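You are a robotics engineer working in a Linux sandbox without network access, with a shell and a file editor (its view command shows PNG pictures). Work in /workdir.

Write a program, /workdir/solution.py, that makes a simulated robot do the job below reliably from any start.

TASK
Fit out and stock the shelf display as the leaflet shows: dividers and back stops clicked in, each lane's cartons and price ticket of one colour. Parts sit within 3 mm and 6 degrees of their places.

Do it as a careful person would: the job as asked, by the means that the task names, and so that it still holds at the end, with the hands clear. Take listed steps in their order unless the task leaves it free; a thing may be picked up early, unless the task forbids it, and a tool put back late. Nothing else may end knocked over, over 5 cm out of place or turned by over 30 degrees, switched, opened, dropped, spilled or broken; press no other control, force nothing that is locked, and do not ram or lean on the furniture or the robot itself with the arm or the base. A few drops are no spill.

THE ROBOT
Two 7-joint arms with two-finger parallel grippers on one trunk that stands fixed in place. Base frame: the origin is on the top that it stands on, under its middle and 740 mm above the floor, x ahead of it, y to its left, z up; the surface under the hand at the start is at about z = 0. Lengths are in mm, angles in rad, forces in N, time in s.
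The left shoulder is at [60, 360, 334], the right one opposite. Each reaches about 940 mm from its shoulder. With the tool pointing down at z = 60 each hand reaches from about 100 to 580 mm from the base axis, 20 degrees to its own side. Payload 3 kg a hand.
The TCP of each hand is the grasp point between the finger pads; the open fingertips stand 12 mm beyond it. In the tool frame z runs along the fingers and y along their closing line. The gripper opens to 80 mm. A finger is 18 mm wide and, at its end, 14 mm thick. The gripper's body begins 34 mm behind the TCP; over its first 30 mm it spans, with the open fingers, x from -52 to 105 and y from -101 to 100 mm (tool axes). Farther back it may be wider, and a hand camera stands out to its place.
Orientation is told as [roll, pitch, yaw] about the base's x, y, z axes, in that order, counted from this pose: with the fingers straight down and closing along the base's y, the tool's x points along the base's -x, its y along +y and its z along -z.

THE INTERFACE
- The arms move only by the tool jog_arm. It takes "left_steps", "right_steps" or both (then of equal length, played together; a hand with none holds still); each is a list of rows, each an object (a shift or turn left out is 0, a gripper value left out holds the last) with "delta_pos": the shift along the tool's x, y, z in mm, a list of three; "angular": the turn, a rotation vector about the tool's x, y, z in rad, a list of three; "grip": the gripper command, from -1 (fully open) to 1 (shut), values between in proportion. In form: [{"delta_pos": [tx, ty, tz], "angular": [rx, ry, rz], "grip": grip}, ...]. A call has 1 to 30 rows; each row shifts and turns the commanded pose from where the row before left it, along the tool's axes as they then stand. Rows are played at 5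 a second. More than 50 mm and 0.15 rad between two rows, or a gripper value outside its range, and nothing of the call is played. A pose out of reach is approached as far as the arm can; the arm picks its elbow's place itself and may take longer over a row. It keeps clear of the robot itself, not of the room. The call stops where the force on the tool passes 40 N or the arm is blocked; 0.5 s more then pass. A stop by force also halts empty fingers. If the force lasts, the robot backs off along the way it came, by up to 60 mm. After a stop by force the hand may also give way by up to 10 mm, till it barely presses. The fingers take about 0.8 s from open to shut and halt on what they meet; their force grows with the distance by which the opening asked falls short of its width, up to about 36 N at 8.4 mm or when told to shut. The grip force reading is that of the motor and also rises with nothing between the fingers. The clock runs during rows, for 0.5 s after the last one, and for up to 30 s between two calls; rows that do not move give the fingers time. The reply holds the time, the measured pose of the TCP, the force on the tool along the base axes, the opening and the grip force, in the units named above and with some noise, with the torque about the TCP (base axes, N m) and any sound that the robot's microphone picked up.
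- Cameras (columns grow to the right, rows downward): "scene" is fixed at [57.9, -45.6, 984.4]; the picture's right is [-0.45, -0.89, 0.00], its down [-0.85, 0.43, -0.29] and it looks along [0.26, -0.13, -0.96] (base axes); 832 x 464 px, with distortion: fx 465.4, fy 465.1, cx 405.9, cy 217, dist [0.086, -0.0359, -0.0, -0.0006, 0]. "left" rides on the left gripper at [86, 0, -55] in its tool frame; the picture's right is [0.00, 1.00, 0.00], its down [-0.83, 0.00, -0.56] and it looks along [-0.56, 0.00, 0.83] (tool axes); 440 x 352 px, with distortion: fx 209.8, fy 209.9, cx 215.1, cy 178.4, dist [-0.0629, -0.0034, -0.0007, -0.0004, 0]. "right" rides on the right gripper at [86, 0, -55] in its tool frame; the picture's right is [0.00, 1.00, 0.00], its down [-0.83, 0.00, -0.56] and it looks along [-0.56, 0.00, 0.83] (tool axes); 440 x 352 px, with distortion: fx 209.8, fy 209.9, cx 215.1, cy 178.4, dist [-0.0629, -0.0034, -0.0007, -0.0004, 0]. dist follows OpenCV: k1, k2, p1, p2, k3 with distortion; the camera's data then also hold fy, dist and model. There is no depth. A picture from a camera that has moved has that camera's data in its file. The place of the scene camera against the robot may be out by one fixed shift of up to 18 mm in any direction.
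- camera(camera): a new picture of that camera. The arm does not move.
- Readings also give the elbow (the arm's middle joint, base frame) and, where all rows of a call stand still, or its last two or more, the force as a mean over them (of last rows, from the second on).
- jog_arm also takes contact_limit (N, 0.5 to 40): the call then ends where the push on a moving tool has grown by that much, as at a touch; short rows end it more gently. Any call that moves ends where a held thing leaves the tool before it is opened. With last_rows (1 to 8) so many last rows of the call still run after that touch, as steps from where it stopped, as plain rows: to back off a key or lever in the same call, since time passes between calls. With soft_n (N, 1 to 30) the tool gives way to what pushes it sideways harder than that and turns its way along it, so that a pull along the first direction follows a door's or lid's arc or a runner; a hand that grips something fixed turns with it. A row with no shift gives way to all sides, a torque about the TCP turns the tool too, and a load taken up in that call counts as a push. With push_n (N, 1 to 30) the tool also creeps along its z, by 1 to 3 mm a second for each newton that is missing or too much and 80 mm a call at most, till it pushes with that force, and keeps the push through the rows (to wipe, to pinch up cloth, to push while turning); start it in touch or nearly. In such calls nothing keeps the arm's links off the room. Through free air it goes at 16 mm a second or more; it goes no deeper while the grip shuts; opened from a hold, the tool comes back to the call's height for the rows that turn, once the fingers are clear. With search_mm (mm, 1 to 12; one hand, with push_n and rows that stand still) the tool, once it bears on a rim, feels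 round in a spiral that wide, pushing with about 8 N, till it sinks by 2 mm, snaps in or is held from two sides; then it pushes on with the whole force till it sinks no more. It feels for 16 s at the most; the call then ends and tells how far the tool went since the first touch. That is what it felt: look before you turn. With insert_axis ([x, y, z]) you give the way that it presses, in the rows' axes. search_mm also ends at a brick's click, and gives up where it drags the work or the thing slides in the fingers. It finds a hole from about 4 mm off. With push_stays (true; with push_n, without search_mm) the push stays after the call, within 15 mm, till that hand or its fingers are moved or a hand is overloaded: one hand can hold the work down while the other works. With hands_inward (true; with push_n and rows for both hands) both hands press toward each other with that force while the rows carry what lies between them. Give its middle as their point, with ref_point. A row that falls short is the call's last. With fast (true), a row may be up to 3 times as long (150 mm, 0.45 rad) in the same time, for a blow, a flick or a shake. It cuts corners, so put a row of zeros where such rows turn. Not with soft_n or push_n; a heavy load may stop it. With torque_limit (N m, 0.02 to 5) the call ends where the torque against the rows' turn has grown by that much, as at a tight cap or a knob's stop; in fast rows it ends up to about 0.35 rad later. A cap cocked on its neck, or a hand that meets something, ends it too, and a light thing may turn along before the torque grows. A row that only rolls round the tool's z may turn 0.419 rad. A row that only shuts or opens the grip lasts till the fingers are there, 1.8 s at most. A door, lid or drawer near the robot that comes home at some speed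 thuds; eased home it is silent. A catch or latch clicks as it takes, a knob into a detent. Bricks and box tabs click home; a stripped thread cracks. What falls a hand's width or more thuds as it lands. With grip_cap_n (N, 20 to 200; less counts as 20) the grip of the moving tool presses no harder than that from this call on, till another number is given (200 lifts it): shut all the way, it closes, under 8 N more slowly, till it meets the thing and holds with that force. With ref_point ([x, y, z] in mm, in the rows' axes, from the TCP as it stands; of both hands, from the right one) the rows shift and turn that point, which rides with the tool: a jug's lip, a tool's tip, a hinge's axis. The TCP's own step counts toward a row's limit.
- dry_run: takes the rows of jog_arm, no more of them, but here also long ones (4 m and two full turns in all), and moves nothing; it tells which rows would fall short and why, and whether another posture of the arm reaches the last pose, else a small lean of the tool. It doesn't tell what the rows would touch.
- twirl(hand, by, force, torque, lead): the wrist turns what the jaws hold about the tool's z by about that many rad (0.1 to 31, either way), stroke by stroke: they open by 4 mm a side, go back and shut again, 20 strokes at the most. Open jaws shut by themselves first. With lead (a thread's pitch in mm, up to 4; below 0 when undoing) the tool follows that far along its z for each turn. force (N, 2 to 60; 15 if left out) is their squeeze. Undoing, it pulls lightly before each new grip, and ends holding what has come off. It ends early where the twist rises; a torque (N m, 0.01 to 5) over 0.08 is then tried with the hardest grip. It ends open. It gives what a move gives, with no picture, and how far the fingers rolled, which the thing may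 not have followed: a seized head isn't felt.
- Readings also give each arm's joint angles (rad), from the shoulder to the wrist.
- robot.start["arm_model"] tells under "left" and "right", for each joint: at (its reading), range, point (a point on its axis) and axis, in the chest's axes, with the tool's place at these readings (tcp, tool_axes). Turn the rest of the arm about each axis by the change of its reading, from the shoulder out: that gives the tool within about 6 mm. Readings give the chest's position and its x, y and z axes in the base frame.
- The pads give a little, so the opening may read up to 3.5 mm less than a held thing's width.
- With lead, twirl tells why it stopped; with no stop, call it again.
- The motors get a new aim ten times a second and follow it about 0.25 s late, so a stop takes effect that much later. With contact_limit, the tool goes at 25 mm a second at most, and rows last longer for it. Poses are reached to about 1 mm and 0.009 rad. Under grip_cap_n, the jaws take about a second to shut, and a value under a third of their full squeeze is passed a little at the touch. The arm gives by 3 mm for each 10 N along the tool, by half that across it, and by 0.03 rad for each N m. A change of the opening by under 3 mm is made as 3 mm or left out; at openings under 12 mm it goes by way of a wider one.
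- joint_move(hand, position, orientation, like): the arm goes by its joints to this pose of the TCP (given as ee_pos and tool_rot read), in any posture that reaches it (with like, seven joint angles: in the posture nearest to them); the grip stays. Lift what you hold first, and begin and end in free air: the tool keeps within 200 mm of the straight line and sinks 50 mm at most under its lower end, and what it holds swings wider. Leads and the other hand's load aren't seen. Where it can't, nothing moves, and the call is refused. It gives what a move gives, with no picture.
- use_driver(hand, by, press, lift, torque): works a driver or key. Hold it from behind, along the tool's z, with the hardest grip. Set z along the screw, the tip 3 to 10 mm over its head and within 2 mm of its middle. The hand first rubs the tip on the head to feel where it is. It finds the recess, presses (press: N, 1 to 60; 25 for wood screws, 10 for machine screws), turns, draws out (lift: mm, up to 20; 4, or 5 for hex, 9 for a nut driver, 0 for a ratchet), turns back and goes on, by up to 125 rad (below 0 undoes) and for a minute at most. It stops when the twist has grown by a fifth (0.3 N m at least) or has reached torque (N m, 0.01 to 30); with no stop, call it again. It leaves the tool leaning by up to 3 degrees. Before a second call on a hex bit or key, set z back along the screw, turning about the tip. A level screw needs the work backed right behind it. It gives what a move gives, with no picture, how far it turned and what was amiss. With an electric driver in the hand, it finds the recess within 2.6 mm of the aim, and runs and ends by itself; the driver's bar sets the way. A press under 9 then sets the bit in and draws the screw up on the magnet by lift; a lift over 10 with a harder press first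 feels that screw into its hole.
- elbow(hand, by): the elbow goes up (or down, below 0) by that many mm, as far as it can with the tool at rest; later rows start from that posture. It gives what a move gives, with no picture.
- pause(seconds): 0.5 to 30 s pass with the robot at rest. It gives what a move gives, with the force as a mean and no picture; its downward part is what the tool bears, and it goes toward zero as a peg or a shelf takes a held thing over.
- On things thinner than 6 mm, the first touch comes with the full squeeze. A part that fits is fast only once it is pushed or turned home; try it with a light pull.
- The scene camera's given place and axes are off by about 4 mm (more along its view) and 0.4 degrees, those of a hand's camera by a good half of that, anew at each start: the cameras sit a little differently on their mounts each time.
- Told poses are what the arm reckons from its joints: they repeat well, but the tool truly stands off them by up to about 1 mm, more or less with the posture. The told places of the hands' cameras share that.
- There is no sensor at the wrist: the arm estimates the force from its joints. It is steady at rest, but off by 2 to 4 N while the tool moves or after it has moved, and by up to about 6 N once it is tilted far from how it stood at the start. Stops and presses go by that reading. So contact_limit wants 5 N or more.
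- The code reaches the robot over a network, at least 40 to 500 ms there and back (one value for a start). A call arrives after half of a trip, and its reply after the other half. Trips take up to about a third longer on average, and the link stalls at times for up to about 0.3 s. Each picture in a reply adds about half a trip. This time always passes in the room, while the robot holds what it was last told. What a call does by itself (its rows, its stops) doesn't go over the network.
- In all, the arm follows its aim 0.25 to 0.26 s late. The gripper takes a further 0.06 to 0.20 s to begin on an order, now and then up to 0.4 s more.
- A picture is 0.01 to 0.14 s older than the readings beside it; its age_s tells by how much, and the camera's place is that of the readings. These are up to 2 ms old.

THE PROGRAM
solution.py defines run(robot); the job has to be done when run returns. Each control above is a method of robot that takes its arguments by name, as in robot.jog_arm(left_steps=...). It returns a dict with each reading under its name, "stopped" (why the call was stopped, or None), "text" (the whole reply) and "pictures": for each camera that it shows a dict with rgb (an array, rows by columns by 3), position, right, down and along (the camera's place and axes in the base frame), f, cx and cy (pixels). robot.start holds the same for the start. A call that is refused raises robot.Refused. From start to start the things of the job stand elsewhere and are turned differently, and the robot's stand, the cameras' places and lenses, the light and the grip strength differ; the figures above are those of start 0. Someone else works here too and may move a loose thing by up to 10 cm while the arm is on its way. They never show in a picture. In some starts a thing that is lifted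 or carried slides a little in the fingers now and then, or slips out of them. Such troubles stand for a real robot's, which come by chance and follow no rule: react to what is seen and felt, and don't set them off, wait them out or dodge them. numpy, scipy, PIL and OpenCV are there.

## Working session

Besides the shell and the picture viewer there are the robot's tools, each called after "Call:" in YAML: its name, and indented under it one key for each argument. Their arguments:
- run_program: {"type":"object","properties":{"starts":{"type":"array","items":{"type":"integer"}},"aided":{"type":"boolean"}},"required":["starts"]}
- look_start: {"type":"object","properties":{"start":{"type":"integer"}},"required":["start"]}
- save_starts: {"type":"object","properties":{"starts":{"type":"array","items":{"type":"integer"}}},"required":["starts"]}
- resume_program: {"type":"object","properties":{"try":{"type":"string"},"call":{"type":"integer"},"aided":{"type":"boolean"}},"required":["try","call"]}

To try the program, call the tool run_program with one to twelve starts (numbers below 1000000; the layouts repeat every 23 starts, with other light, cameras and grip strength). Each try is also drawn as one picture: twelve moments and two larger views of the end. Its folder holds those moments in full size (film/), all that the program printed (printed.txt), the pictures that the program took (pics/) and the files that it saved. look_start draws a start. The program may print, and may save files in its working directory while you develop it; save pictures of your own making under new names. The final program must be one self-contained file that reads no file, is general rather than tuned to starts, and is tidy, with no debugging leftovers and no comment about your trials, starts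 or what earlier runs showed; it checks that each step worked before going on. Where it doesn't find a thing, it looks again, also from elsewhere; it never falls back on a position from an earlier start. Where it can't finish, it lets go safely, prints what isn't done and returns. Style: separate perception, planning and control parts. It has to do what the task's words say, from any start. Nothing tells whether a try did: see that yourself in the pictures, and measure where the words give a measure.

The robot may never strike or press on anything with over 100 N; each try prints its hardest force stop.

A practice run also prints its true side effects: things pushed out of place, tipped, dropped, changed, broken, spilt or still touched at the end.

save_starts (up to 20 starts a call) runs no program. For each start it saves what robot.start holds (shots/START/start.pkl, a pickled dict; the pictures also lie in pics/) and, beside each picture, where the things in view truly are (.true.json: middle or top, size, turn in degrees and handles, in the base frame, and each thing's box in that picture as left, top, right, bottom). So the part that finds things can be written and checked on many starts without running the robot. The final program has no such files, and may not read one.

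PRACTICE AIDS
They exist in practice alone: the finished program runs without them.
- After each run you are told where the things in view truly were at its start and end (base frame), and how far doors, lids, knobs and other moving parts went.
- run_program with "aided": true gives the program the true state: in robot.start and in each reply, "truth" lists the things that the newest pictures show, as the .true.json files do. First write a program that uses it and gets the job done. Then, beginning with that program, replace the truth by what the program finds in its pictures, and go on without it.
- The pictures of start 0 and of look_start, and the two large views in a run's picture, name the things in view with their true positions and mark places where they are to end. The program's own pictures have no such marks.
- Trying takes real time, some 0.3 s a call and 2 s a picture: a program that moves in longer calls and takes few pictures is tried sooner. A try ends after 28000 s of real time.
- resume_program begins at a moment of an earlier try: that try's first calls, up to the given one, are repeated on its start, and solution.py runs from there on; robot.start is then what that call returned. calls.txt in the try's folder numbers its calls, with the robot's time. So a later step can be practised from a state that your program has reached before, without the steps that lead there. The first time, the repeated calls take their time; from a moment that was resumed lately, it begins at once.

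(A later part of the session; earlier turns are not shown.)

```bash
cd /workdir && W=190 dev/tx.sh 50 89 55 80; cat > /tmp/b.py <<'E'
exec(open('dev/load.py').read()); exec(open('dev/plan.py').read())
for n,k,a,r in log((50,89)):
    if 64<=n<=78: print(n,k,{x:y for x,y in a.items() if 'steps' not in x and x!='like'},len(a.get('right_steps',[])),r['t'],r['right_ee_pos'],r['right_force'],r['right_finger_gap'],np.round(r['right_joint angles'],2),r['stopped'])
R=Run((50,89)); W=R.place(57)
ims=[planview(W,sc=.7)]
for f in ('078_right','082_right','095_right'):
    ims.append(cv2.resize(cv2.imread(f'runs/052_start112/pics/{f}.png')[::-1,::-1,::-1],None,fx=2,fy=2))
save(ims,2)
E
python3 /tmp/b.py; grep -n "handles\|leeway\|stop's seat\|front slots" src/*.py | cut -c1-190
```

```text
 55 120.2 review orange carton [490 -92.] [-0.4 0.8 0 0 0 0.3] m0.55 n150 t0.7 v1 
 57 125.8 CARRY stop's seat [349.7 -433.6 7 -90.8 0.] -> [398.5 -482.4 7 -96.5 0.] rest cost 5.1
 take right c3.4 w43 o48.0 tip[0 0 2.] lean0 n3 h90 q[1.5 1.4 -1.6 2.7 1.5 1.4 0.4]
 leave right c1.4 w43 o48.0 tip[0 0 2.] lean0 n2 h140 q[-0.3 -0.3 -0.1 2.8 -0 0.6 1.4]
 65 140.3 base [-0.3 -0.4 -0.2 0 0 -0.1] m0.87 n683
 67 146.9 base [0 -0 0.2 0 0 0.1] m0.69 n492
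 71 151.7 shut 42.5 30.7 [-0.2 -0.3 1.1] 
 78 167.1 base [-1.2 -2.9 -0.3 0 0 0.1] m0.79 n1013
 78 167.1 CARRY divider [223.4 -66.4 8 -105.3 0.] -> [436.1 -456.3 7 173.7 0.] seat cost 3.0
 take right c2.0 w7 o21.0 tip[0 7 31.] lean0 n2 h140 q[1.2 -0.5 -0.2 2.9 -0.2 0.7 -1.7]
 leave right c1.0 w7 o21.0 tip[0 7 31.] lean0 n2 h140 q[-0.2 -0.3 -0.1 2.7 -0 0.7 -1.7]
64 joint_move {'hand': 'right', 'position': [417.5547755615536, -450.8801594941556, 135.49837007066017], 'orientation': [4.868943113578439e-06, 2.5799167548967716e-05, -1.5844524507966984]} 0 140.3 [417.5, -451.5, 135.4] [0.9, 0.6, 0.3] 48.1 [ 1.53  1.31 -1.59  2.7   1.44  1.34  0.43] None
66 jog_arm {'contact_limit': 12.0} 27 146.9 [349.2, -432.6, 35.7] [1.3, 0.2, 1.4] 48.1 [ 1.61  1.28 -1.25  2.85  1.8   1.2   0.36] None
68 jog_arm {'contact_limit': 8.0} 1 148.2 [349.8, -433.3, 35.9] [0.0, 0.4, 2.6] 48.1 [ 1.61  1.28 -1.25  2.84  1.79  1.2   0.36] None
69 jog_arm {'contact_limit': 8.0} 2 149.2 [350.8, -433.1, 27.9] [-0.3, 0.7, 1.4] 48.1 [ 1.6   1.29 -1.22  2.83  1.82  1.19  0.36] None
70 jog_arm {'contact_limit': 8.0} 2 150.2 [350.0, -433.1, 20.1] [-0.5, -1.2, 1.0] 48.1 [ 1.58  1.3  -1.19  2.82  1.85  1.19  0.34] None
71 jog_arm {} 1 151.7 [349.7, -433.1, 20.1] [-0.2, -0.3, 1.1] 42.5 [ 1.58  1.3  -1.19  2.82  1.85  1.19  0.34] None
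72 jog_arm {'contact_limit': 30.0} 30 158.4 [396.5, -479.9, 19.3] [-8.2, 6.1, 0.3] 42.5 [ 1.34  1.37 -1.23  2.66  1.78  1.24  0.36] None
73 jog_arm {'contact_limit': 30.0} 2 159.4 [399.3, -482.5, 19.5] [-7.7, 5.4, 0.4] 42.5 [ 1.33  1.37 -1.23  2.65  1.78  1.24  0.36] None
74 jog_arm {'soft_n': 3} 3 160.6 [399.4, -482.7, 19.5] [-3.4, 2.7, 0.4] 42.5 [ 1.32  1.37 -1.23  2.65  1.78  1.24  0.36] None
75 jog_arm {} 1 161.6 [400.0, -483.5, 20.3] [-0.4, 1.8, 0.8] 47.7 [ 1.33  1.37 -1.23  2.65  1.78  1.23  0.36] None
76 jog_arm {'contact_limit': 25} 6 163.4 [399.6, -483.1, 45.7] [-0.4, 0.1, -0.1] 47.7 [ 1.36  1.34 -1.31  2.68  1.71  1.25  0.37] None
77 jog_arm {} 15 167.1 [397.1, -480.5, 187.0] [0.1, 0.2, -1.4] 47.7 [ 1.49  1.33 -1.77  2.72  1.29  1.44  0.45] None
src/d_models.py:160:    `stands` are the kinds and poses of the parts that come in its clips, and `handles` those of pairs of walls by which
src/d_models.py:161:    it can be gripped. It may be slid by `leeway` mm from where it stood."""
src/d_models.py:165:    handles: list = ()
src/d_models.py:166:    leeway: float = 0.0
src/d_models.py:185:             + wall_pairs("stop's seat", (18, 43, 6), [(x, STOP_ROW - 7) for x in LANES], PLATE, QUARTER)
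src/d_models.py:186:             + wall_pairs("front slots", (18, 34, 7), [(x, (FENCE_ROW + TICKET_ROW) / 2) for x in LANES], PLATE), 85.0)
src/g_grasps.py:114:          **{kind: pinches(kind, Y, kind.size[1], [(0, 0, max(1.5, kind.size[2] - 14))], [0]) for kind, _ in BASE.handles},
src/g_grasps.py:115:          **{kind: clip_grasps(kind) for kind, _ in TRAY.handles}}
src/g_tasks.py:153:    if distance > board.leeway or angle > WIDEST_TURN:
src/g_tasks.py:174:    grips = [Station(place, Part(kind, kind.colours[0], start @ spot), start @ spot) for kind, spot in board.handles]
src/g_tasks.py:177:        for heading, length in itertools.product(np.arange(24) * np.pi / 12, range(13, int(board.leeway) + 20, 7)):
src/k_handler.py:180:        def look_for_goal(doubt, leeway):
src/k_handler.py:184:            if np.any(np.array(apart(tool, access.tools[-1])) > leeway):
```

View /tmp/v.png

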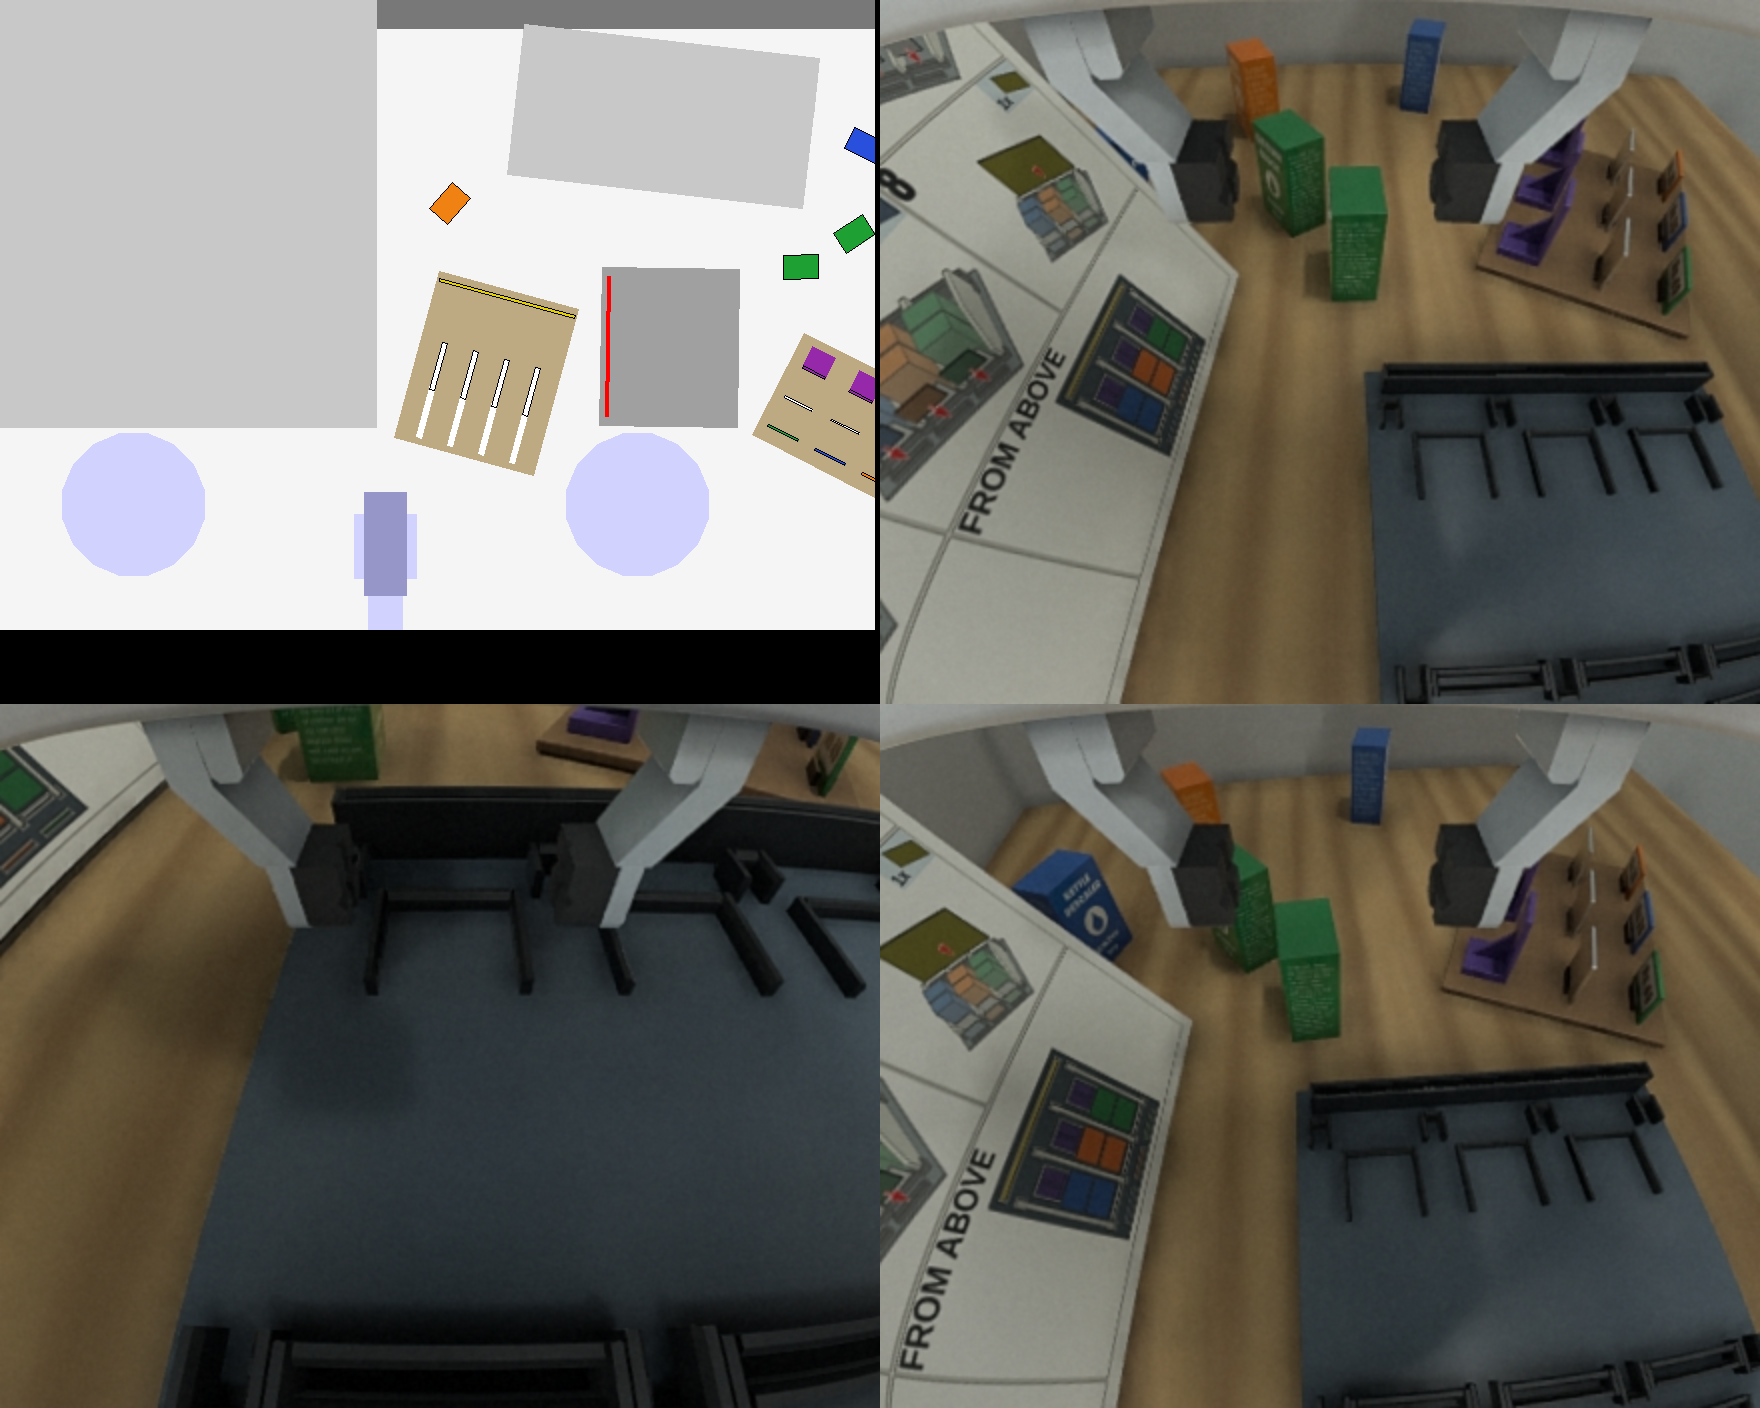

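```bash
cd /workdir && cat > solution.py <<'E'
def run(robot):
    print("\n".join(l for l in robot.start["text"].splitlines() if not l.startswith(("left", "chest"))))
E
```

```text
(no output)
```

Call:
resume_program:
  try: "052_start112"
  call: 72

```text
start 112: the program ran to its end; ended at 147 s after 0 calls; force stops 1, the hardest at 80 N; side effects: dp base is still touched; picture: runs/053_start112/film.png
truly, at the start (base frame, mm): display base middle [284.0, -405.0, 14.0], turned 179.0 degrees; front fence middle [205.0, -589.0, 27.0], turned -117.0 degrees; price ticket middle [128.0, -635.0, 23.0], turned -117.0 degrees; descaler carton middle [309.0, -880.0, 40.0], turned 73.0 degrees; descaler carton middle [573.0, -684.0, 40.0], turned -116.0 degrees; front fence middle [171.0, -656.0, 27.0], turned -117.0 degrees; price ticket middle [94.0, -702.0, 23.0], turned -117.0 degrees; drain cleaner carton middle [440.0, -489.0, 40.0], turned -86.0 degrees; drain cleaner carton middle [491.0, -822.0, 40.0], turned 114.0 degrees; front fence middle [137.0, -723.0, 27.0], turned -117.0 degrees; price ticket middle [162.0, -568.0, 23.0], turned -117.0 degrees; cistern block carton middle [447.0, -669.0, 40.0], turned -58.0 degrees; cistern block carton middle [399.0, -593.0, 40.0], turned 91.0 degrees; display header middle [355.0, -173.0, 71.0], turned -105.0 degrees; lane divider middle [223.0, -66.0, 33.0], turned -105.0 degrees; lane divider middle [211.0, -110.0, 33.0], turned -105.0 degrees
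truly, at the end (base frame, mm): display base middle [304.0, -419.0, 14.0], turned 177.0 degrees; front fence middle [205.0, -589.0, 27.0], turned -117.0 degrees; descaler carton middle [309.0, -880.0, 40.0], turned 73.0 degrees; descaler carton middle [573.0, -684.0, 40.0], turned -116.0 degrees; drain cleaner carton middle [490.0, -82.0, 40.0], turned 4.0 degrees; price ticket middle [162.0, -568.0, 23.0], turned -117.0 degrees; cistern block carton middle [399.0, -593.0, 40.0], turned 91.0 degrees; display header middle [355.0, -173.0, 71.0], turned -105.0 degrees; lane divider middle [223.0, -66.0, 33.0], turned -105.0 degrees; lane divider middle [211.0, -110.0, 33.0], turned -105.0 degrees; lane divider middle [199.0, -155.0, 33.0], turned -105.0 degrees; lane divider middle [187.0, -199.0, 33.0], turned -105.0 degrees; back stop middle [194.0, -752.0, 37.0], turned -117.0 degrees; display leaflet middle [605.0, -395.0, 133.0], turned -96.0 degrees; display parts holder middle [181.0, -662.0, 8.0], turned -117.0 degrees; divider holder middle [253.0, -145.0, 12.0], turned -105.0 degrees
t: 147.3
right_ee_pos: [368.8, -452.3, 19.6]
right_tool_rot: [0.0, 0.005, -1.625]
right_force: [1.7, 2.3, -0.2]
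right_torque: [-0.32, 0.4, 0.16]
right_finger_gap: 42.7
right_gripper_force: 27.9
right_joint angles: [-0.099, 0.304, 0.007, 2.836, 0.82, 0.003, 0.71]
right_elbow: [231.9, -377.0, 611.2]
right joints allow a turn about the tool's z of: [1.745, -5.934]
head pan, tilt: [-0.66, 1.031]
stops so far: 1, the hardest at 80 N
stopped in row 14 (right hand): the force on the tool passed its limit at 80 N (the readings are from after the stop); the commanded pose is now the measured one
```

```bash
cd /workdir && cat src/*.py > solution.py; cat src/f_motion.py; sed -n 1,144p src/b_robot.py
```

```text
# =============================================================================
# PLANNING: postures and ways through free space
# =============================================================================

PARKED = np.array([0.0, -0.9, 0.0, 2.0, 0.0, 1.2, 0.0])
JOINT_SWEEP = np.array([800.0, 800, 550, 600, 280, 280, 130])
WALL_PLAY = np.array([0, 0, 40, 40, 40, 12, 12, 0])  # for each link; the robot may put its elbow elsewhere than asked
SELF_PAIRS = ((0, 5), (0, 6), (0, 7), (1, 5), (1, 6), (1, 7), (2, 5), (2, 6), (2, 7), (3, 7))


class Space:
    """The room as one arm meets it, with the other arm at rest and, maybe, a load in the hand."""

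    def __init__(self, hand, obstacles, other_joints, load=None):
        self.hand, self.load = hand, load
        self.obstacles = obstacles + TRUNK
        self.radius, self.link = SPHERES[:, 3], SPHERE_LINK
        if load is not None:
            self.radius = np.concatenate([self.radius, load[:, 3]])
            self.link = np.concatenate([self.link, [HAND_LINK] * len(load)])
        is_wall = np.append(obstacles.half[:, 2] > TALLEST, np.zeros(len(TRUNK)))
        self.keep_off = (self.radius[:, None] + np.outer(WALL_PLAY[self.link], is_wall)).astype(np.float32)
        self.other = sphere_places(other_hand(hand), other_joints)
        self.pairs = np.nonzero(sum(np.outer(self.link == a, self.link == b) for a, b in SELF_PAIRS))

    def clearance(self, joints, near_work=False):
        """Least distance for each posture. Near the work, the room of the hand itself is judged elsewhere."""
        places = sphere_places(self.hand, np.atleast_2d(joints), self.load)
        spared = (self.link == HAND_LINK) & near_work
        outer = (self.link >= 2) & ~spared
        room = (self.obstacles.distance(places[:, outer]) - self.keep_off[outer]).min((1, 2))
        i, j = self.pairs
        own = np.linalg.norm(places[:, i] - places[:, j], axis=-1) - self.radius[i] - self.radius[j]
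        own[:, (self.link[i] == 0) & spared[j]] = np.inf
        square = (places ** 2).sum(-1)[..., None] - 2 * places @ self.other.T + (self.other ** 2).sum(-1)
        other = np.sqrt(np.maximum(square, 0)) - self.radius[:, None] - SPHERES[:, 3]
        other[:, np.outer(spared, np.isin(SPHERE_LINK, (0, HAND_LINK)))] = np.inf
        return np.minimum(room, np.minimum(own.min(-1), other.min((1, 2)) - 12.0))

    def line_is_free(self, a, b, margins):
        """Whether the straight way between two postures keeps the wanted room; less is asked near its ends."""
        length = np.linalg.norm((b - a) * JOINT_SWEEP)
        share = np.linspace(0, 1, int(length / 22) + 2)
        wanted = np.minimum(margins[1], np.minimum(margins[0] + 0.1 * share * length,
                                                   margins[2] + 0.1 * (1 - share) * length))
        for some in (slice(None, None, 6), slice(None)):
            if (self.clearance(a + share[some, None] * (b - a)) < wanted[some] - 0.5).any():
                return False
        return True

    def way(self, start, goal, rng, margin):
        """Postures that lead from start to goal by free straight lines, or None."""
        ends = np.minimum(self.clearance([start, goal]) - 2.0, margin)

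        def free(a, b):
            at = [ends[0] if q is start else ends[1] if q is goal else margin for q in (a, b)]
            return self.line_is_free(a, b, (at[0], margin, at[1]))

        if free(start, goal):
            return [goal]
        for rise in (60, 130, 220):
            raised = [follow(self.hand, q, shifted(tool_pose(self.hand, q), rise * Z))[0] for q in (start, goal)]
            chain = [start] + raised + [goal]
            if limit_margin(np.array(raised)).min() > 0.03 and all(map(free, chain, chain[1:])):
                return self._shortened(chain, free)[1:]
        chain = self._grow_trees(start, goal, free, rng)
        return chain and self._shortened(chain, free)[1:]

    @staticmethod
    def _shortened(chain, free):
        short, at = [chain[0]], 0
        while at < len(chain) - 1:
            at = next(k for k in range(len(chain) - 1, at, -1) if k == at + 1 or free(chain[at], chain[k]))
            short.append(chain[at])
        return short

    @staticmethod
    def _grow_trees(start, goal, free, rng):
        """Grows a random tree from either end till the two meet."""
        trees = [[(start, None)], [(goal, None)]]

        def nearest(tree, q):
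            return int(np.argmin([np.linalg.norm((node - q) * JOINT_SWEEP) for node, _ in tree]))

        def trail(tree, k):
            return [] if k is None else trail(tree, tree[k][1]) + [tree[k][0]]

        for turn in range(500):
            mine, theirs = trees[turn % 2], trees[1 - turn % 2]
            aim = start + rng.random() * (goal - start) + rng.normal(size=7) * (0.35 + turn / 400)
            aim = np.clip(aim, JOINT_LOW + 0.08, JOINT_HIGH - 0.08)
            k = nearest(mine, aim)
            step = aim - mine[k][0]
            node = mine[k][0] + step * min(1.0, 450 / np.linalg.norm(step * JOINT_SWEEP))
            if not free(mine[k][0], node):
                continue
            mine.append((node, k))
            k = nearest(theirs, node)
            if free(node, theirs[k][0]):
                chain = trail(mine, len(mine) - 1) + trail(theirs, k)[::-1]
                return chain[::-1] if turn % 2 else chain
        return None

    def viewing_postures(self, camera, mount):
        """Postures that give the hand's camera a pose without the arm itself standing in its view, and their costs."""
        joints, cost = self.rated_postures([camera @ inverse(mount)], margin=15)
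        arm = (0 < SPHERE_LINK) & (SPHERE_LINK < HAND_LINK - 1)
        sight = free_sight(camera[:3, 3], camera[:3, 2], sphere_places(self.hand, joints)[:, arm], SPHERES[arm, 3] + 10)
        good = (cost < 4) & np.isinf(sight)
        return joints[good], cost[good]

    def rated_postures(self, tools, near_work=False, margin=8.0, start=None):
        """Postures at the last tool pose, and their costs, in which the arm has followed all the poses; best first."""
        joints = postures(self.hand, tools[0]) if start is None else start
        joints = joints[np.abs(joints[:, 2]) < 1.6]
        cost = np.zeros(len(joints))
        for k, tool in enumerate(tools):
            if k and len(joints):
                joints, reached = follow(self.hand, joints, tool)
                keep = reached & (limit_margin(joints) > 0.04) & (np.abs(joints[:, 2]) < 1.7)
                joints, cost = joints[keep], cost[keep]
            if not len(joints):
                break
            room = self.clearance(joints, near_work)
            cost = np.maximum(cost, posture_cost(self.hand, joints) + 3 * np.exp(-np.maximum(room, 0) / 20))
            joints, cost = joints[room > margin], cost[room > margin]
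        order = np.argsort(cost)
        return joints[order], cost[order]


def spheres_round(boxes):
    """Small spheres (x, y, z, radius) spread over the boxes."""
    points = [middle + grid_of(*[np.linspace(-h, h, int(h / 22) + 2) if h > 5 else [0.0] for h in half]) @ axes.T
              for middle, half, axes in zip(boxes.middle, boxes.half, boxes.axes)]
    return np.pad(np.vstack(points), ((0, 0), (0, 1)), constant_values=9.0)


def other_hand(hand):
    return HANDS[1 - HANDS.index(hand)]


def posture_cost(hand, joints):
    """Low for an upright elbow, far from joint limits and from stretched or singular postures."""
    agility = np.linalg.svd(jacobian(hand, link_frames(hand, joints)), compute_uv=False)[:, -1]
    return (0.25 * joints[:, 2] ** 2 + 0.12 * joints[:, 4] ** 2 + 0.1 * joints[:, 0] ** 2
            + 3 * np.exp(-limit_margin(joints) / 0.12) + 4 * np.exp(-agility / 0.07))


def camera_pose(eye, heading, tilt):
    """A camera that looks down, tilted toward a heading, with the fingers on that side."""
    return pose(eye, rot_z(heading) @ rot_y(-tilt) @ np.array([[0.0, 1, 0], [1, 0, 0], [0, 0, -1]]))


def cameras_round(point, distance, heading, tilts):
    """Camera poses that show a point clear of the fingers, those that face it along the heading first."""
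    for stretch, swing in ((1, 0), (1.15, 0.8), (1.15, -0.8), (1.45, 0)):
        for turn, tilt in itertools.product((0, 0.35, -0.35, 0.7, -0.7), tilts):
            back = rot_z(heading + turn) @ rot_y(-tilt + 0.1) @ Z
            yield camera_pose(point + stretch * distance * back, heading + turn + swing, tilt)


# =============================================================================
# THE ROBOT'S BODY: kinematics and shape
# =============================================================================

HANDS = ("left", "right")
SHOULDER = {"left": np.array([60.0, 360.0, 334.0]), "right": np.array([60.0, -360.0, 334.0])}
JOINT_SIGN = {"left": np.array([-1.0, 1, -1, 1, -1, 1, -1]), "right": np.ones(7)}
MIRROR = {"left": np.array([1.0, -1, 1]), "right": np.ones(3)}
JOINT_LOW = np.array([-2.862, -1.728, -2.862, 0.105, -2.862, -0.576, -3.648])
JOINT_HIGH = np.array([2.862, 1.728, 2.862, 3.037, 2.862, 2.7, 2.077])
UPPER_ARM = np.array([82.5, 0.0, 316.0])
FOREARM = np.array([-82.5, 0.0, 384.0])
WRIST_TO_TCP = np.array([-88.0, 0.0, 207.0])
FULL_OPENING = 80.0
FINGER_REACH = 12.0

# Spheres (x, y, z, radius) that wrap the right arm's links, in the frames of link_frames().
LINK_SPHERES = [
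    [(0, 0, -300, 76), (0, 0, -240, 66), (-70, 30, -290, 72), (-70, -30, -290, 72)],
    [(0, -74, 0, 58), (0, -30, -10, 60), (0, -30, -65, 58), (0, -8, -120, 58), (0, 0, -170, 58)],
    [(0, 74, 0, 58), (0, 30, 10, 60), (0, 30, 65, 58), (0, 8, 120, 58), (0, 0, 170, 58)],
    [(0, 0, 216, 58), (20, 10, 260, 58), (82, 60, 316, 54), (70, 20, 305, 56)],
    [(0, -20, 0, 56), (0, -60, 0, 54), (-45, -25, 35, 58), (-82, 0, 75, 58), (-82, 0, 120, 58)],
    [(0, 0, -220, 58), (0, 45, -180, 52), (0, 78, -135, 42), (0, 88, -95, 42), (0, 85, -50, 45), (0, 78, 0, 54)],
    [(0, 0, 0, 56), (-45, 0, 0, 54), (-88, 0, -42, 52), (-88, 0, 0, 50), (-88, 0, 40, 50)],
    [(0, 0, -130, 50), (0, 68, -125, 36), (0, -68, -125, 36)]
    + [(0, y, z, 38) for y in (-72, -24, 24, 72) for z in (-90, -60)]
    + [(55, 0, -95, 25), (86, 0, -62, 26), (0, 40, -12, 26), (0, -40, -12, 26)],
]
SPHERE_LINK = np.concatenate([[link] * len(spheres) for link, spheres in enumerate(LINK_SPHERES)])
SPHERES = np.concatenate(LINK_SPHERES).astype(float)
HAND_LINK = 7
TRUNK = (Boxes.spanning((-70, 77, -30, 30, 0, 106), (-45, 45, -45, 45, 0, 118))
         + Boxes.spanning((-30, 30, -25, 25, 0, 1200)).at(pose((0, 0, 100), rot_y(-0.22))))

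# The robot keeps its hands off its trunk, and out of a drum round each arm's foot.
FOOT_ROOM = TRUNK + Boxes.joined(
    Boxes.spanning((-101, 101, -20, 20, 0, 150)).at(flat_pose(*SHOULDER[hand][:2], k * np.pi / 8))
    for hand in HANDS for k in range(8))

PALM = Boxes.spanning((-23, 23, -103, 103, -50, -34), (-31, 31, -103, 103, -112, -50), (-53, -30, -19, 19, -81, -43),
                      (74, 108, -14, 14, -81, -48), (28, 80, -8, 8, -100, -68), (-48, 48, -92, 92, -160, -112))


# A finger's lengths from its tip on: half its width, its near and far side from the pad's face, and its span along z.
FINGER = ((9, 0, 14.5, (9, 12)), (9, 0, 15.8, (4.5, 9)), (9, 0, 17.5, (-3, 4.5)), (9.5, 6, 19.3, (-9, -3)),
          (10, 10, 24, (-16, -9)), (11, 4, 28, (-34, -16)))
PAD_POINTS = grid_of(np.arange(-8.5, 9), [0.0], np.arange(-2.5, 12))  # one to a square mm


def finger_boxes(opening):
    inner = opening / 2
    return Boxes.spanning(*[(-half, half, side * (inner + near), side * (inner + far), *span) for side in (-1, 1)
                            for half, near, far, span in FINGER])


def hand_boxes(opening):
    return PALM + finger_boxes(opening)


def link_frames(hand, joints):
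    """(origin, axes) of the foot and the seven links, for one posture or an array of them."""
    q = np.asarray(joints, float) * JOINT_SIGN[hand]
    shoulder = np.broadcast_to(SHOULDER[hand], q.shape[:-1] + (3,))
    r1 = rot_z(q[..., 0])
    r2 = r1 @ rot_y(q[..., 1])
    r3 = r2 @ rot_z(q[..., 2])
    r4 = r3 @ rot_y(q[..., 3])
    r5 = r4 @ rot_z(q[..., 4])
    r6 = r5 @ rot_y(q[..., 5])
    elbow = shoulder + r3 @ UPPER_ARM
    wrist = elbow + r4 @ FOREARM
    return [(shoulder, rot_z(0 * q[..., 0])), (shoulder, r1), (shoulder, r2), (shoulder, r3), (elbow, r4),
            (wrist, r5), (wrist, r6), (wrist + r6 @ WRIST_TO_TCP, r6 @ rot_z(q[..., 6]))]


def tool_pose(hand, joints):
    return pose(*link_frames(hand, joints)[HAND_LINK])


def sphere_places(hand, joints, load=None):
    """Middles of the arm's spheres, followed by those of the load (given in the tool's frame)."""
    frames = link_frames(hand, joints)
    local = [SPHERES[SPHERE_LINK == link, :3] * MIRROR[hand] for link in range(len(frames))]
    if load is not None:
        local[HAND_LINK] = np.vstack([local[HAND_LINK], load[:, :3]])
    return np.concatenate([origin[..., None, :] + points @ np.swapaxes(axes, -1, -2)
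                           for (origin, axes), points in zip(frames, local)], -2)


def postures(hand, tool, count=72, margin=0.06):
    """All postures that reach the tool pose, sampled along the last joint."""
    sign = JOINT_SIGN[hand]
    q7 = np.linspace(JOINT_LOW[6] + margin + 1e-6, JOINT_HIGH[6] - margin - 1e-6, count) * sign[6]
    r6 = tool[:3, :3] @ rot_z(-q7)
    wrist = tool[:3, 3] - SHOULDER[hand] - r6 @ WRIST_TO_TCP
    upper, fore = np.linalg.norm(UPPER_ARM), np.linalg.norm(FOREARM)
    cosine = ((wrist ** 2).sum(1) - upper ** 2 - fore ** 2) / (2 * upper * fore)
    q4 = np.arccos(np.clip(cosine, -1, 1)) + np.arcsin(UPPER_ARM[0] / upper) - np.arcsin(FOREARM[0] / fore)
    from_forearm = -(FOREARM + rot_y(-q4) @ UPPER_ARM)
    from_wrist = -np.einsum("nji,nj->ni", r6, wrist)
    ratio = from_forearm[:, 2] / np.hypot(from_wrist[:, 0], from_wrist[:, 2])
    possible = (cosine < 0.985) & (np.abs(ratio) < 1)
    found = []
    for wrist_side in (1, -1):
        q6 = wrap(wrist_side * np.arccos(np.clip(ratio, -1, 1)) - np.arctan2(from_wrist[:, 0], from_wrist[:, 2]))
        turned = np.einsum("nij,nj->ni", rot_y(q6), from_wrist)
        q5 = wrap(np.arctan2(from_forearm[:, 1], from_forearm[:, 0]) - np.arctan2(turned[:, 1], turned[:, 0]))
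        r3 = r6 @ rot_y(-q6) @ rot_z(-q5) @ rot_y(-q4)
        for side in (1, -1):
            q1 = np.arctan2(side * r3[:, 1, 2], side * r3[:, 0, 2])
            q2 = side * np.arccos(np.clip(r3[:, 2, 2], -1, 1))
            q3 = np.arctan2(side * r3[:, 2, 1], -side * r3[:, 2, 0])
            q = np.stack([q1, q2, q3, q4, q5, q6, q7], 1) * sign
            found.append(q[possible & (limit_margin(q) >= margin)])
    return np.vstack(found)


def limit_margin(joints):
    return np.minimum(joints - JOINT_LOW, JOINT_HIGH - joints).min(-1)


def jacobian(hand, frames):
    """Tool shift (in units of 300 mm) and turn for each joint's turn: shape (..., 6, 7)."""
    levers = np.stack([frames[HAND_LINK][0] - origin for origin, _ in frames[1:]], -1) / 300.0
    axes = np.stack([axes[..., :, 1 if k % 2 else 2] for k, (_, axes) in enumerate(frames[1:])], -1) * JOINT_SIGN[hand]
    return np.concatenate([np.cross(axes, levers, axis=-2), axes], -2)


def follow(hand, joints, tool, rounds=6):
    """The postures that reach a nearby tool pose with the least change, and whether they do."""
    joints = np.array(joints, float)
    for _ in range(rounds + 1):
        frames = link_frames(hand, joints)
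        place, axes = frames[HAND_LINK]
        error = np.concatenate([(tool[:3, 3] - place) / 300.0, axial(tool[:3, :3] @ np.swapaxes(axes, -1, -2))], -1)
        if np.abs(error).max() < 1e-3:
            break
        jac = jacobian(hand, frames)
        square = jac @ np.swapaxes(jac, -1, -2) + 1e-4 * np.eye(6)
        joints += np.clip((np.swapaxes(jac, -1, -2) @ np.linalg.solve(square, error[..., None]))[..., 0], -0.4, 0.4)
    return joints, np.abs(error).max(-1) < 3e-3
```

```bash
cd /workdir && cat > /tmp/sing.py <<'E'
import glob,pickle,numpy as np
np.set_printoptions(precision=2,suppress=True,linewidth=200)
for d in sorted(glob.glob('runs/04[3-9]_*')+glob.glob('runs/05[01]_*')):
    try: L=pickle.load(open(d+'/log.pkl','rb'))
    except Exception: continue
    low=[]
    prev=None
    for n,k,a,r in L:
        h='left' if 'left_steps' in a else 'right' if 'right_steps' in a else a.get('hand')
        if h is None: continue
        q=np.array(r[h+'_joint angles'])
        if 'passed its limit' in (r['stopped'] or ''):
            print(d[5:],n,k,h,{x:y for x,y in a.items() if x in('push_n','contact_limit','search_mm','soft_n')},r[h+'_ee_pos'],q,r['stopped'].split('limit at')[1][:6])
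        if k=='jog_arm' and r[h+'_ee_pos'][2]<110 and abs(q[5])<0.22: low.append((n,round(q[5],2)))
    if low: print('   low q6',d[5:],len(low),min(low,key=lambda x:abs(x[1]))[0],float(min(abs(x[1]) for x in low)))
E
python3 /tmp/sing.py | cut -c1-210
```

```text
   low q6 043_start50 26 240 0.15
   low q6 043_start51 30 258 0.01
   low q6 043_start52 31 297 0.0
043_start53 259 jog_arm right {'push_n': 10, 'search_mm': 3} [323.1, -202.0, 62.8] [ 1.51  0.1  -0.83  2.96  0.44  0.14 -1.31]  43 N 
043_start53 261 jog_arm right {'push_n': 18} [323.6, -205.4, 63.2] [ 1.47  0.09 -0.79  2.97  0.47  0.14 -1.35]  47 N 
043_start53 262 jog_arm right {'push_n': 28} [323.9, -205.2, 63.3] [ 1.48  0.09 -0.8   2.97  0.46  0.14 -1.34]  67 N 
043_start53 263 jog_arm right {'push_n': 30.0, 'soft_n': 3} [323.9, -205.0, 63.3] [ 1.48  0.1  -0.81  2.97  0.45  0.14 -1.34]  51 N 
043_start53 265 jog_arm right {'push_n': 30.0, 'soft_n': 3} [323.4, -205.7, 63.3] [ 1.46  0.09 -0.79  2.97  0.46  0.14 -1.35]  56 N 
043_start53 283 jog_arm right {'push_n': 10, 'search_mm': 3} [323.0, -207.3, 66.5] [-0.36  0.1   1.02  2.95  1.02  0.07 -1.93]  54 N 
043_start53 284 jog_arm right {'push_n': 18, 'search_mm': 3} [323.5, -207.2, 65.7] [-0.37  0.11  1.02  2.95  1.02  0.07 -1.93]  85 N 
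043_start53 285 jog_arm right {'push_n': 28, 'search_mm': 3} [323.0, -207.7, 65.5] [-0.36  0.11  1.02  2.95  1.01  0.07 -1.92]  47 N 
043_start53 286 jog_arm right {'push_n': 30.0, 'search_mm': 3} [322.5, -207.5, 65.5] [-0.36  0.11  1.01  2.95  1.    0.07 -1.91]  76 N 
043_start53 287 jog_arm right {'push_n': 30.0, 'search_mm': 3} [322.8, -206.3, 64.7] [-0.35  0.12  1.01  2.95  0.99  0.06 -1.91]  92 N 
   low q6 043_start53 72 545 0.01
   low q6 043_start54 55 828 0.02
   low q6 043_start55 230 1053 0.0
   low q6 043_start56 18 258 0.14
   low q6 043_start65 78 230 0.0
   low q6 043_start66 69 217 0.01
   low q6 043_start69 61 748 0.02
   low q6 044_start57 28 297 0.05
   low q6 044_start59 59 135 0.04
   low q6 044_start60 16 63 0.05
   low q6 044_start61 81 694 0.01
   low q6 044_start62 68 559 0.02
   low q6 044_start63 33 512 0.0
   low q6 044_start64 10 116 0.14
   low q6 044_start67 98 409 0.0
   low q6 044_start70 20 102 0.13
   low q6 044_start75 36 100 0.09
   low q6 047_start63 19 93 0.0
   low q6 048_start70 7 128 0.02
   low q6 049_start71 86 286 0.0
   low q6 049_start72 11 70 0.17
   low q6 049_start73 22 397 0.04
   low q6 049_start74 30 255 0.01
   low q6 049_start76 53 450 0.0
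   low q6 049_start77 47 818 0.0
049_start78 196 jog_arm right {'push_n': 10} [380.9, -237.8, 60.9] [-0.07  0.15  0.48  2.82  0.95  0.22 -2.2 ]  40 N 
   low q6 049_start78 75 897 0.0
   low q6 049_start79 11 262 0.14
   low q6 049_start80 45 755 0.01
   low q6 049_start82 77 551 0.0
   low q6 050_start83 16 61 0.08
   low q6 050_start84 81 732 0.01
   low q6 050_start85 64 564 0.04
   low q6 050_start86 15 408 0.09
   low q6 050_start87 22 1019 0.13
   low q6 050_start88 64 413 0.0
   low q6 050_start89 50 455 0.08
   low q6 050_start90 57 295 0.0
   low q6 050_start91 55 718 0.07
   low q6 050_start92 104 228 0.0
   low q6 051_start100 63 819 0.0
   low q6 051_start101 60 868 0.0
   low q6 051_start150 24 52 0.12
   low q6 051_start93 34 94 0.13
   low q6 051_start94 58 280 0.0
   low q6 051_start95 39 235 0.0
   low q6 051_start96 25 222 0.16
   low q6 051_start97 31 262 0.0
   low q6 051_start98 35 746 0.0
051_start99 480 jog_arm right {'contact_limit': 30.0} [254.3, -409.1, 21.5] [ 0.09  0.29 -0.01  2.85  2.34  0.    0.85]  40 N 
051_start99 481 jog_arm right {'contact_limit': 30.0} [261.4, -414.6, 21.7] [ 0.03  0.3   0.02  2.84  2.28 -0.01  0.87]  40 N 
   low q6 051_start99 46 480 0.0
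```

```bash
cd /workdir && cat > /tmp/sing2.py <<'E'
exec(open('dev/load.py').read())
def ag(h,q): return np.linalg.svd(jacobian(h,link_frames(h,np.atleast_2d(q))),compute_uv=False)[:,-1]
S={h:Space(h,Boxes(),PARKED) for h in HANDS}
def own(h,q):
    s=S[h]; pl=sphere_places(h,np.atleast_2d(q)); i,j=s.pairs
    o=np.linalg.norm(pl[:,i]-pl[:,j],axis=-1)-s.radius[i]-s.radius[j]; k=o.argmin(1); return o.min(1),s.link[i[k]],s.link[j[k]]
for q in ([-0.099,0.304,0.007,2.836,0.82,0.003,0.71],[1.51,0.1,-0.83,2.96,0.44,0.14,-1.31],[-0.36,0.1,1.02,2.95,1.02,0.07,-1.93],[-0.07,0.15,0.48,2.82,0.95,0.22,-2.2],[0.09,0.29,-0.01,2.85,2.34,0.,0.85]):
    print(q,ag('right',q).round(4).tolist(),own('right',q))
A=[]
for d in sorted(glob.glob('runs/049_*')+glob.glob('runs/05[01]_*')):
    for n,k,a,r in pickle.load(open(d+'/log.pkl','rb')):
        h='left' if 'left_steps' in a else 'right' if 'right_steps' in a else None
        if h and ('push_n' in a or a.get('contact_limit') in(30.0,8.0)):
            q=np.array(r[h+'_joint angles']); A.append((float(ag(h,q)[0]),'push' if 'push_n' in a else 'drag' if a['contact_limit']==30 else 'low',d[5:],n,q,r[h+'_force'],(r['stopped'] or '')[28:70]))
for kind in('push','drag','low'):
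    a=np.array([x[0] for x in A if x[1]==kind]); print(kind,len(a),np.percentile(a,[0,.5,1,2,5,10,25,50]).round(3).tolist())
    seen=set()
    for x in sorted((x for x in A if x[1]==kind),key=lambda x:x[0]):
        if (x[2],x[3]//12) in seen: continue
        seen.add((x[2],x[3]//12)); print('  ',round(x[0],3),*x[2:])
        if len(seen)>7: break
for n,k,a,r in log((51,99)):
    if 476<=n<=484: print(n,k,{x:y for x,y in a.items() if 'steps' not in x and x!='like'},len(a.get('right_steps',[])),r['t'],r['right_ee_pos'],r['right_force'],np.round(r['right_joint angles'],2),ag('right',r['right_joint angles']).round(3).tolist(),(r['stopped'] or '')[:20])
E
python3 /tmp/sing2.py | cut -c1-200; W=190 dev/tx.sh 51 99 460 490
```

```text
[-0.099, 0.304, 0.007, 2.836, 0.82, 0.003, 0.71] [0.1039] (array([95.01]), array([2]), array([5]))
[1.51, 0.1, -0.83, 2.96, 0.44, 0.14, -1.31] [0.0606] (array([77.06]), array([1]), array([6]))
[-0.36, 0.1, 1.02, 2.95, 1.02, 0.07, -1.93] [0.112] (array([69.5]), array([2]), array([6]))
[-0.07, 0.15, 0.48, 2.82, 0.95, 0.22, -2.2] [0.1688] (array([97.25]), array([2]), array([5]))
[0.09, 0.29, -0.01, 2.85, 2.34, 0.0, 0.85] [0.1015] (array([83.88]), array([1]), array([6]))
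push 392 [0.092, 0.107, 0.111, 0.113, 0.15, 0.192, 0.24, 0.346]
   0.092 051_start100 171 [-0.01  0.13  0.1   2.95 -0.26  0.05  0.28] [-3.1, 0.7, 9.2] 
   0.102 050_start84 164 [ 1.1   1.29  0.17  0.72 -0.17  1.14 -1.92] [-1.0, 3.8, 9.3] 
   0.111 050_start85 162 [ 0.81  0.16  0.17  2.89 -0.34  0.09 -0.24] [0.2, -1.3, 9.6] 
   0.111 050_start84 237 [-0.09  0.12  0.28  2.9  -0.27  0.13  2.02] [-8.8, -7.0, 29.9] 
   0.114 050_start85 430 [ 0.59  0.13  0.31  2.88 -0.3   0.13 -1.93] [-2.3, -3.9, 21.0] 
   0.121 050_start90 278 [0.24 0.2  0.44 2.75 1.27 0.11 1.04] [-2.6, -0.4, 12.5] 
   0.125 050_start91 145 [ 0.67  0.16  0.04  2.9  -0.06  0.08 -2.38] [-3.4, -4.4, 16.8] 
   0.125 050_start88 395 [ 0.34  0.13  0.29  2.88 -0.26  0.15 -0.7 ] [-5.6, -4.6, 16.5] 
drag 38 [0.079, 0.079, 0.079, 0.08, 0.08, 0.091, 0.188, 0.302]
   0.079 049_start76 452 [-0.14  0.31  0.17  2.81  2.19 -0.06  0.94] [-4.5, 2.3, 3.6] 
   0.08 050_start88 533 [-0.21  0.34  0.24  2.76  2.19 -0.1   0.94] [-4.2, 3.8, -1.0] 
   0.095 051_start99 481 [ 0.03  0.3   0.02  2.84  2.28 -0.01  0.87] [-1.1, -0.3, -0.8] ): the force on the tool passed its limit 
   0.104 049_start80 296 [-0.34  0.34 -0.19  2.74 -2.38 -0.09  0.29] [-0.2, -2.0, -2.9] 
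   0.183 050_start84 71 [ 1.02  1.22  0.17  0.94 -0.19  1.    1.19] [-7.2, 0.5, 0.6] 
   0.2 050_start83 32 [ 0.77  0.39  0.32  2.62 -0.65  0.19 -1.61] [-5.5, -0.2, 0.2] 
   0.289 049_start78 41 [ 0.87  1.08  0.33  1.25 -0.38  0.88  1.36] [-9.8, -2.3, -0.3] 
   0.292 051_start101 42 [ 0.89  1.07  0.3   1.26 -0.35  0.87  1.34] [-8.6, -3.1, 0.4] 
low 6447 [0.011, 0.054, 0.077, 0.091, 0.13, 0.164, 0.231, 0.325]
   0.011 049_start78 933 [ 0.19 -0.03  0.32  2.9   2.5  -0.1   1.05] [0.4, 1.6, -1.2] 
   0.012 051_start101 904 [-0.01 -0.04  0.53  2.91  2.51 -0.1   1.06] [0.1, 0.0, 0.9] 
   0.015 049_start77 861 [ 1.05  0.05 -0.02  2.89  2.14 -0.16  1.95] [0.5, 0.6, 2.2] 
   0.015 050_start84 805 [ 0.07 -0.04  0.3   2.91  2.57 -0.1   0.93] [0.3, -1.1, -0.3] 
   0.027 051_start93 195 [ 0.2   0.25 -0.29  2.89  1.81 -0.2  -0.1 ] [-0.5, -0.4, 0.3] 
   0.03 051_start100 862 [ 0.94  0.07  0.03  2.83  2.31 -0.18  1.72] [-1.0, 0.0, 0.1] 
   0.038 049_start76 225 [ 1.48  0.02 -0.9   3.    0.19  0.13 -1.19] [-0.3, -0.3, 0.9] 
   0.049 049_start78 895 [ 0.54 -0.1  -0.43  2.9   2.6  -0.09  0.55] [1.0, 0.0, -0.2] 
476 jog_arm {'contact_limit': 8.0} 1 1024.8 [251.7, -406.3, 39.0] [-0.2, 0.7, 0.8] [-0.12  0.21  0.22  2.9   2.23 -0.06  0.98] [0.057] 
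477 jog_arm {'contact_limit': 8.0} 3 1026.3 [251.3, -406.7, 30.2] [-0.3, 1.1, 0.7] [ 0.02  0.25  0.07  2.88  2.31 -0.02  0.9 ] [0.081] 
478 jog_arm {'contact_limit': 8.0} 3 1027.7 [251.6, -406.9, 20.9] [0.0, 0.9, -0.1] [ 0.11  0.29 -0.02  2.86  2.36  0.01  0.84] [0.106] 
479 jog_arm {} 1 1028.9 [251.5, -406.9, 21.1] [-0.7, 1.1, 0.0] [ 0.11  0.29 -0.02  2.86  2.36  0.01  0.84] [0.106] 
480 jog_arm {'contact_limit': 30.0} 20 1030.5 [254.3, -409.1, 21.5] [-0.2, -0.3, -0.5] [ 0.09  0.29 -0.01  2.85  2.34  0.    0.85] [0.103] stopped in row 4 (ri
481 jog_arm {'contact_limit': 30.0} 15 1032.5 [261.4, -414.6, 21.7] [-1.1, -0.3, -0.8] [ 0.03  0.3   0.02  2.84  2.28 -0.01  0.87] [0.095] stopped in row 6 (ri
482 jog_arm {'soft_n': 3} 3 1033.8 [261.0, -414.5, 21.6] [-2.6, 7.7, 18.9] [ 0.02  0.3   0.03  2.84  2.27 -0.01  0.88] [0.094] 
483 jog_arm {} 1 1035.1 [261.7, -415.1, 21.6] [-1.1, 0.1, -0.3] [ 0.02  0.3   0.04  2.84  2.27 -0.01  0.88] [0.094] 
484 jog_arm {'contact_limit': 25} 6 1037.1 [261.3, -414.3, 47.3] [-1.0, -1.0, -1.8] [-0.53  0.21  0.59  2.9   2.14 -0.13  1.01] [0.049] 
 466 986.0 UPDATE 4 [303 -140 0.]
 466 986.0 base [0.9 0.7 0.4 0 0 -0.1] m0.66 n7253
 466 986.0 rack [-0.3 -0.1 0.2 0 0 -0.3] m0.67 n192
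 466 986.0 tray [0.3 0 -0.1 0 0 0.1] m0.63 n698
 466 986.0 CARRY tray's clip [252.4 -406.2 8 -88.5 0.] -> [276.4 -430.3 8 -86.9 0.] rest cost 11.3
 take right c5.4 w26 o31.0 tip[0 0 2.] lean0 n3 h90 q[-1.4 0.2 1.3 2.6 2.7 -0.5 0.2]
 leave right c5.2 w26 o31.0 tip[0 0 2.] lean0 n3 h90 q[-0.7 0.2 0.9 2.5 2.8 -0.5 0.5]
 473 1016.5 tray [0 -0.4 -0.1 0 0 0.] m0.77 n180
 475 1023.1 tray [-0 -0.5 -0.1 0 0 -0.1] m0.76 n229
 479 1028.9 shut 23.8 42.0 [-0.7 1.1 0.] 
 480 1030.5 jog [254.3 -409.1 21.5] [-0.2 -0.3 -0.5] row 4 (right hand): the force on the tool passed its limit at 40 N (the readings are from after the stop); the commanded pose is now the 
 481 1032.5 jog [261.4 -414.6 21.7] [-1.1 -0.3 -0.8] row 6 (right hand): the force on the tool passed its limit at 40 N (the readings are from after the stop); the commanded pose is now the 
 486 1041.9 tray [-0.5 -0.1 0 0 0 0.5] m0.64 n269
 486 1041.9 CARRY blue carton [446.5 -532.2 0 142.8 0.] -> [301 -75 7 -89.8 0.] seat cost 1.5
 take right c0.4 w50 o64.0 tip[0 0 54.] lean0 n2 h140 q[-0.3 -0.2 -0.1 2.6 -0 0.8 -1.3]
 leave right c0.9 w50 o64.0 tip[0 0 54.] lean0 n2 h140 q[0.8 -0.4 0.1 2.7 0.1 0.8 -2.3]
```

```bash
cd /workdir && cat > /tmp/probe.py <<'E'


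def run(robot):
    np.set_printoptions(precision=3, suppress=True, linewidth=200)
    rig = Rig.__new__(Rig); rig.robot, rig.reply, rig.snaps = robot, robot.start, 0
    rig.aim = {h: rig.tool(h) for h in HANDS}
    def show(): print(rig.reply["t"], rig.reply["right_ee_pos"], rig.reply["right_tool_rot"], rig.reply["right_force"], rig.reply["right_torque"], rig.joints("right"), (rig.reply["stopped"] or "")[8:80])
    show(); start = rig.tool("right")
    for k in range(1, 21):
        ok = rig.jog("right", moved(start, np.array([46, -47, 0, 0, 0, -0.1]) * k / 20), step=1.7, contact_limit=15); show()
        if "limit" in (rig.reply["stopped"] or ""): break
E
cat src/*.py /tmp/probe.py > solution.py
```

```text
(no output)
```

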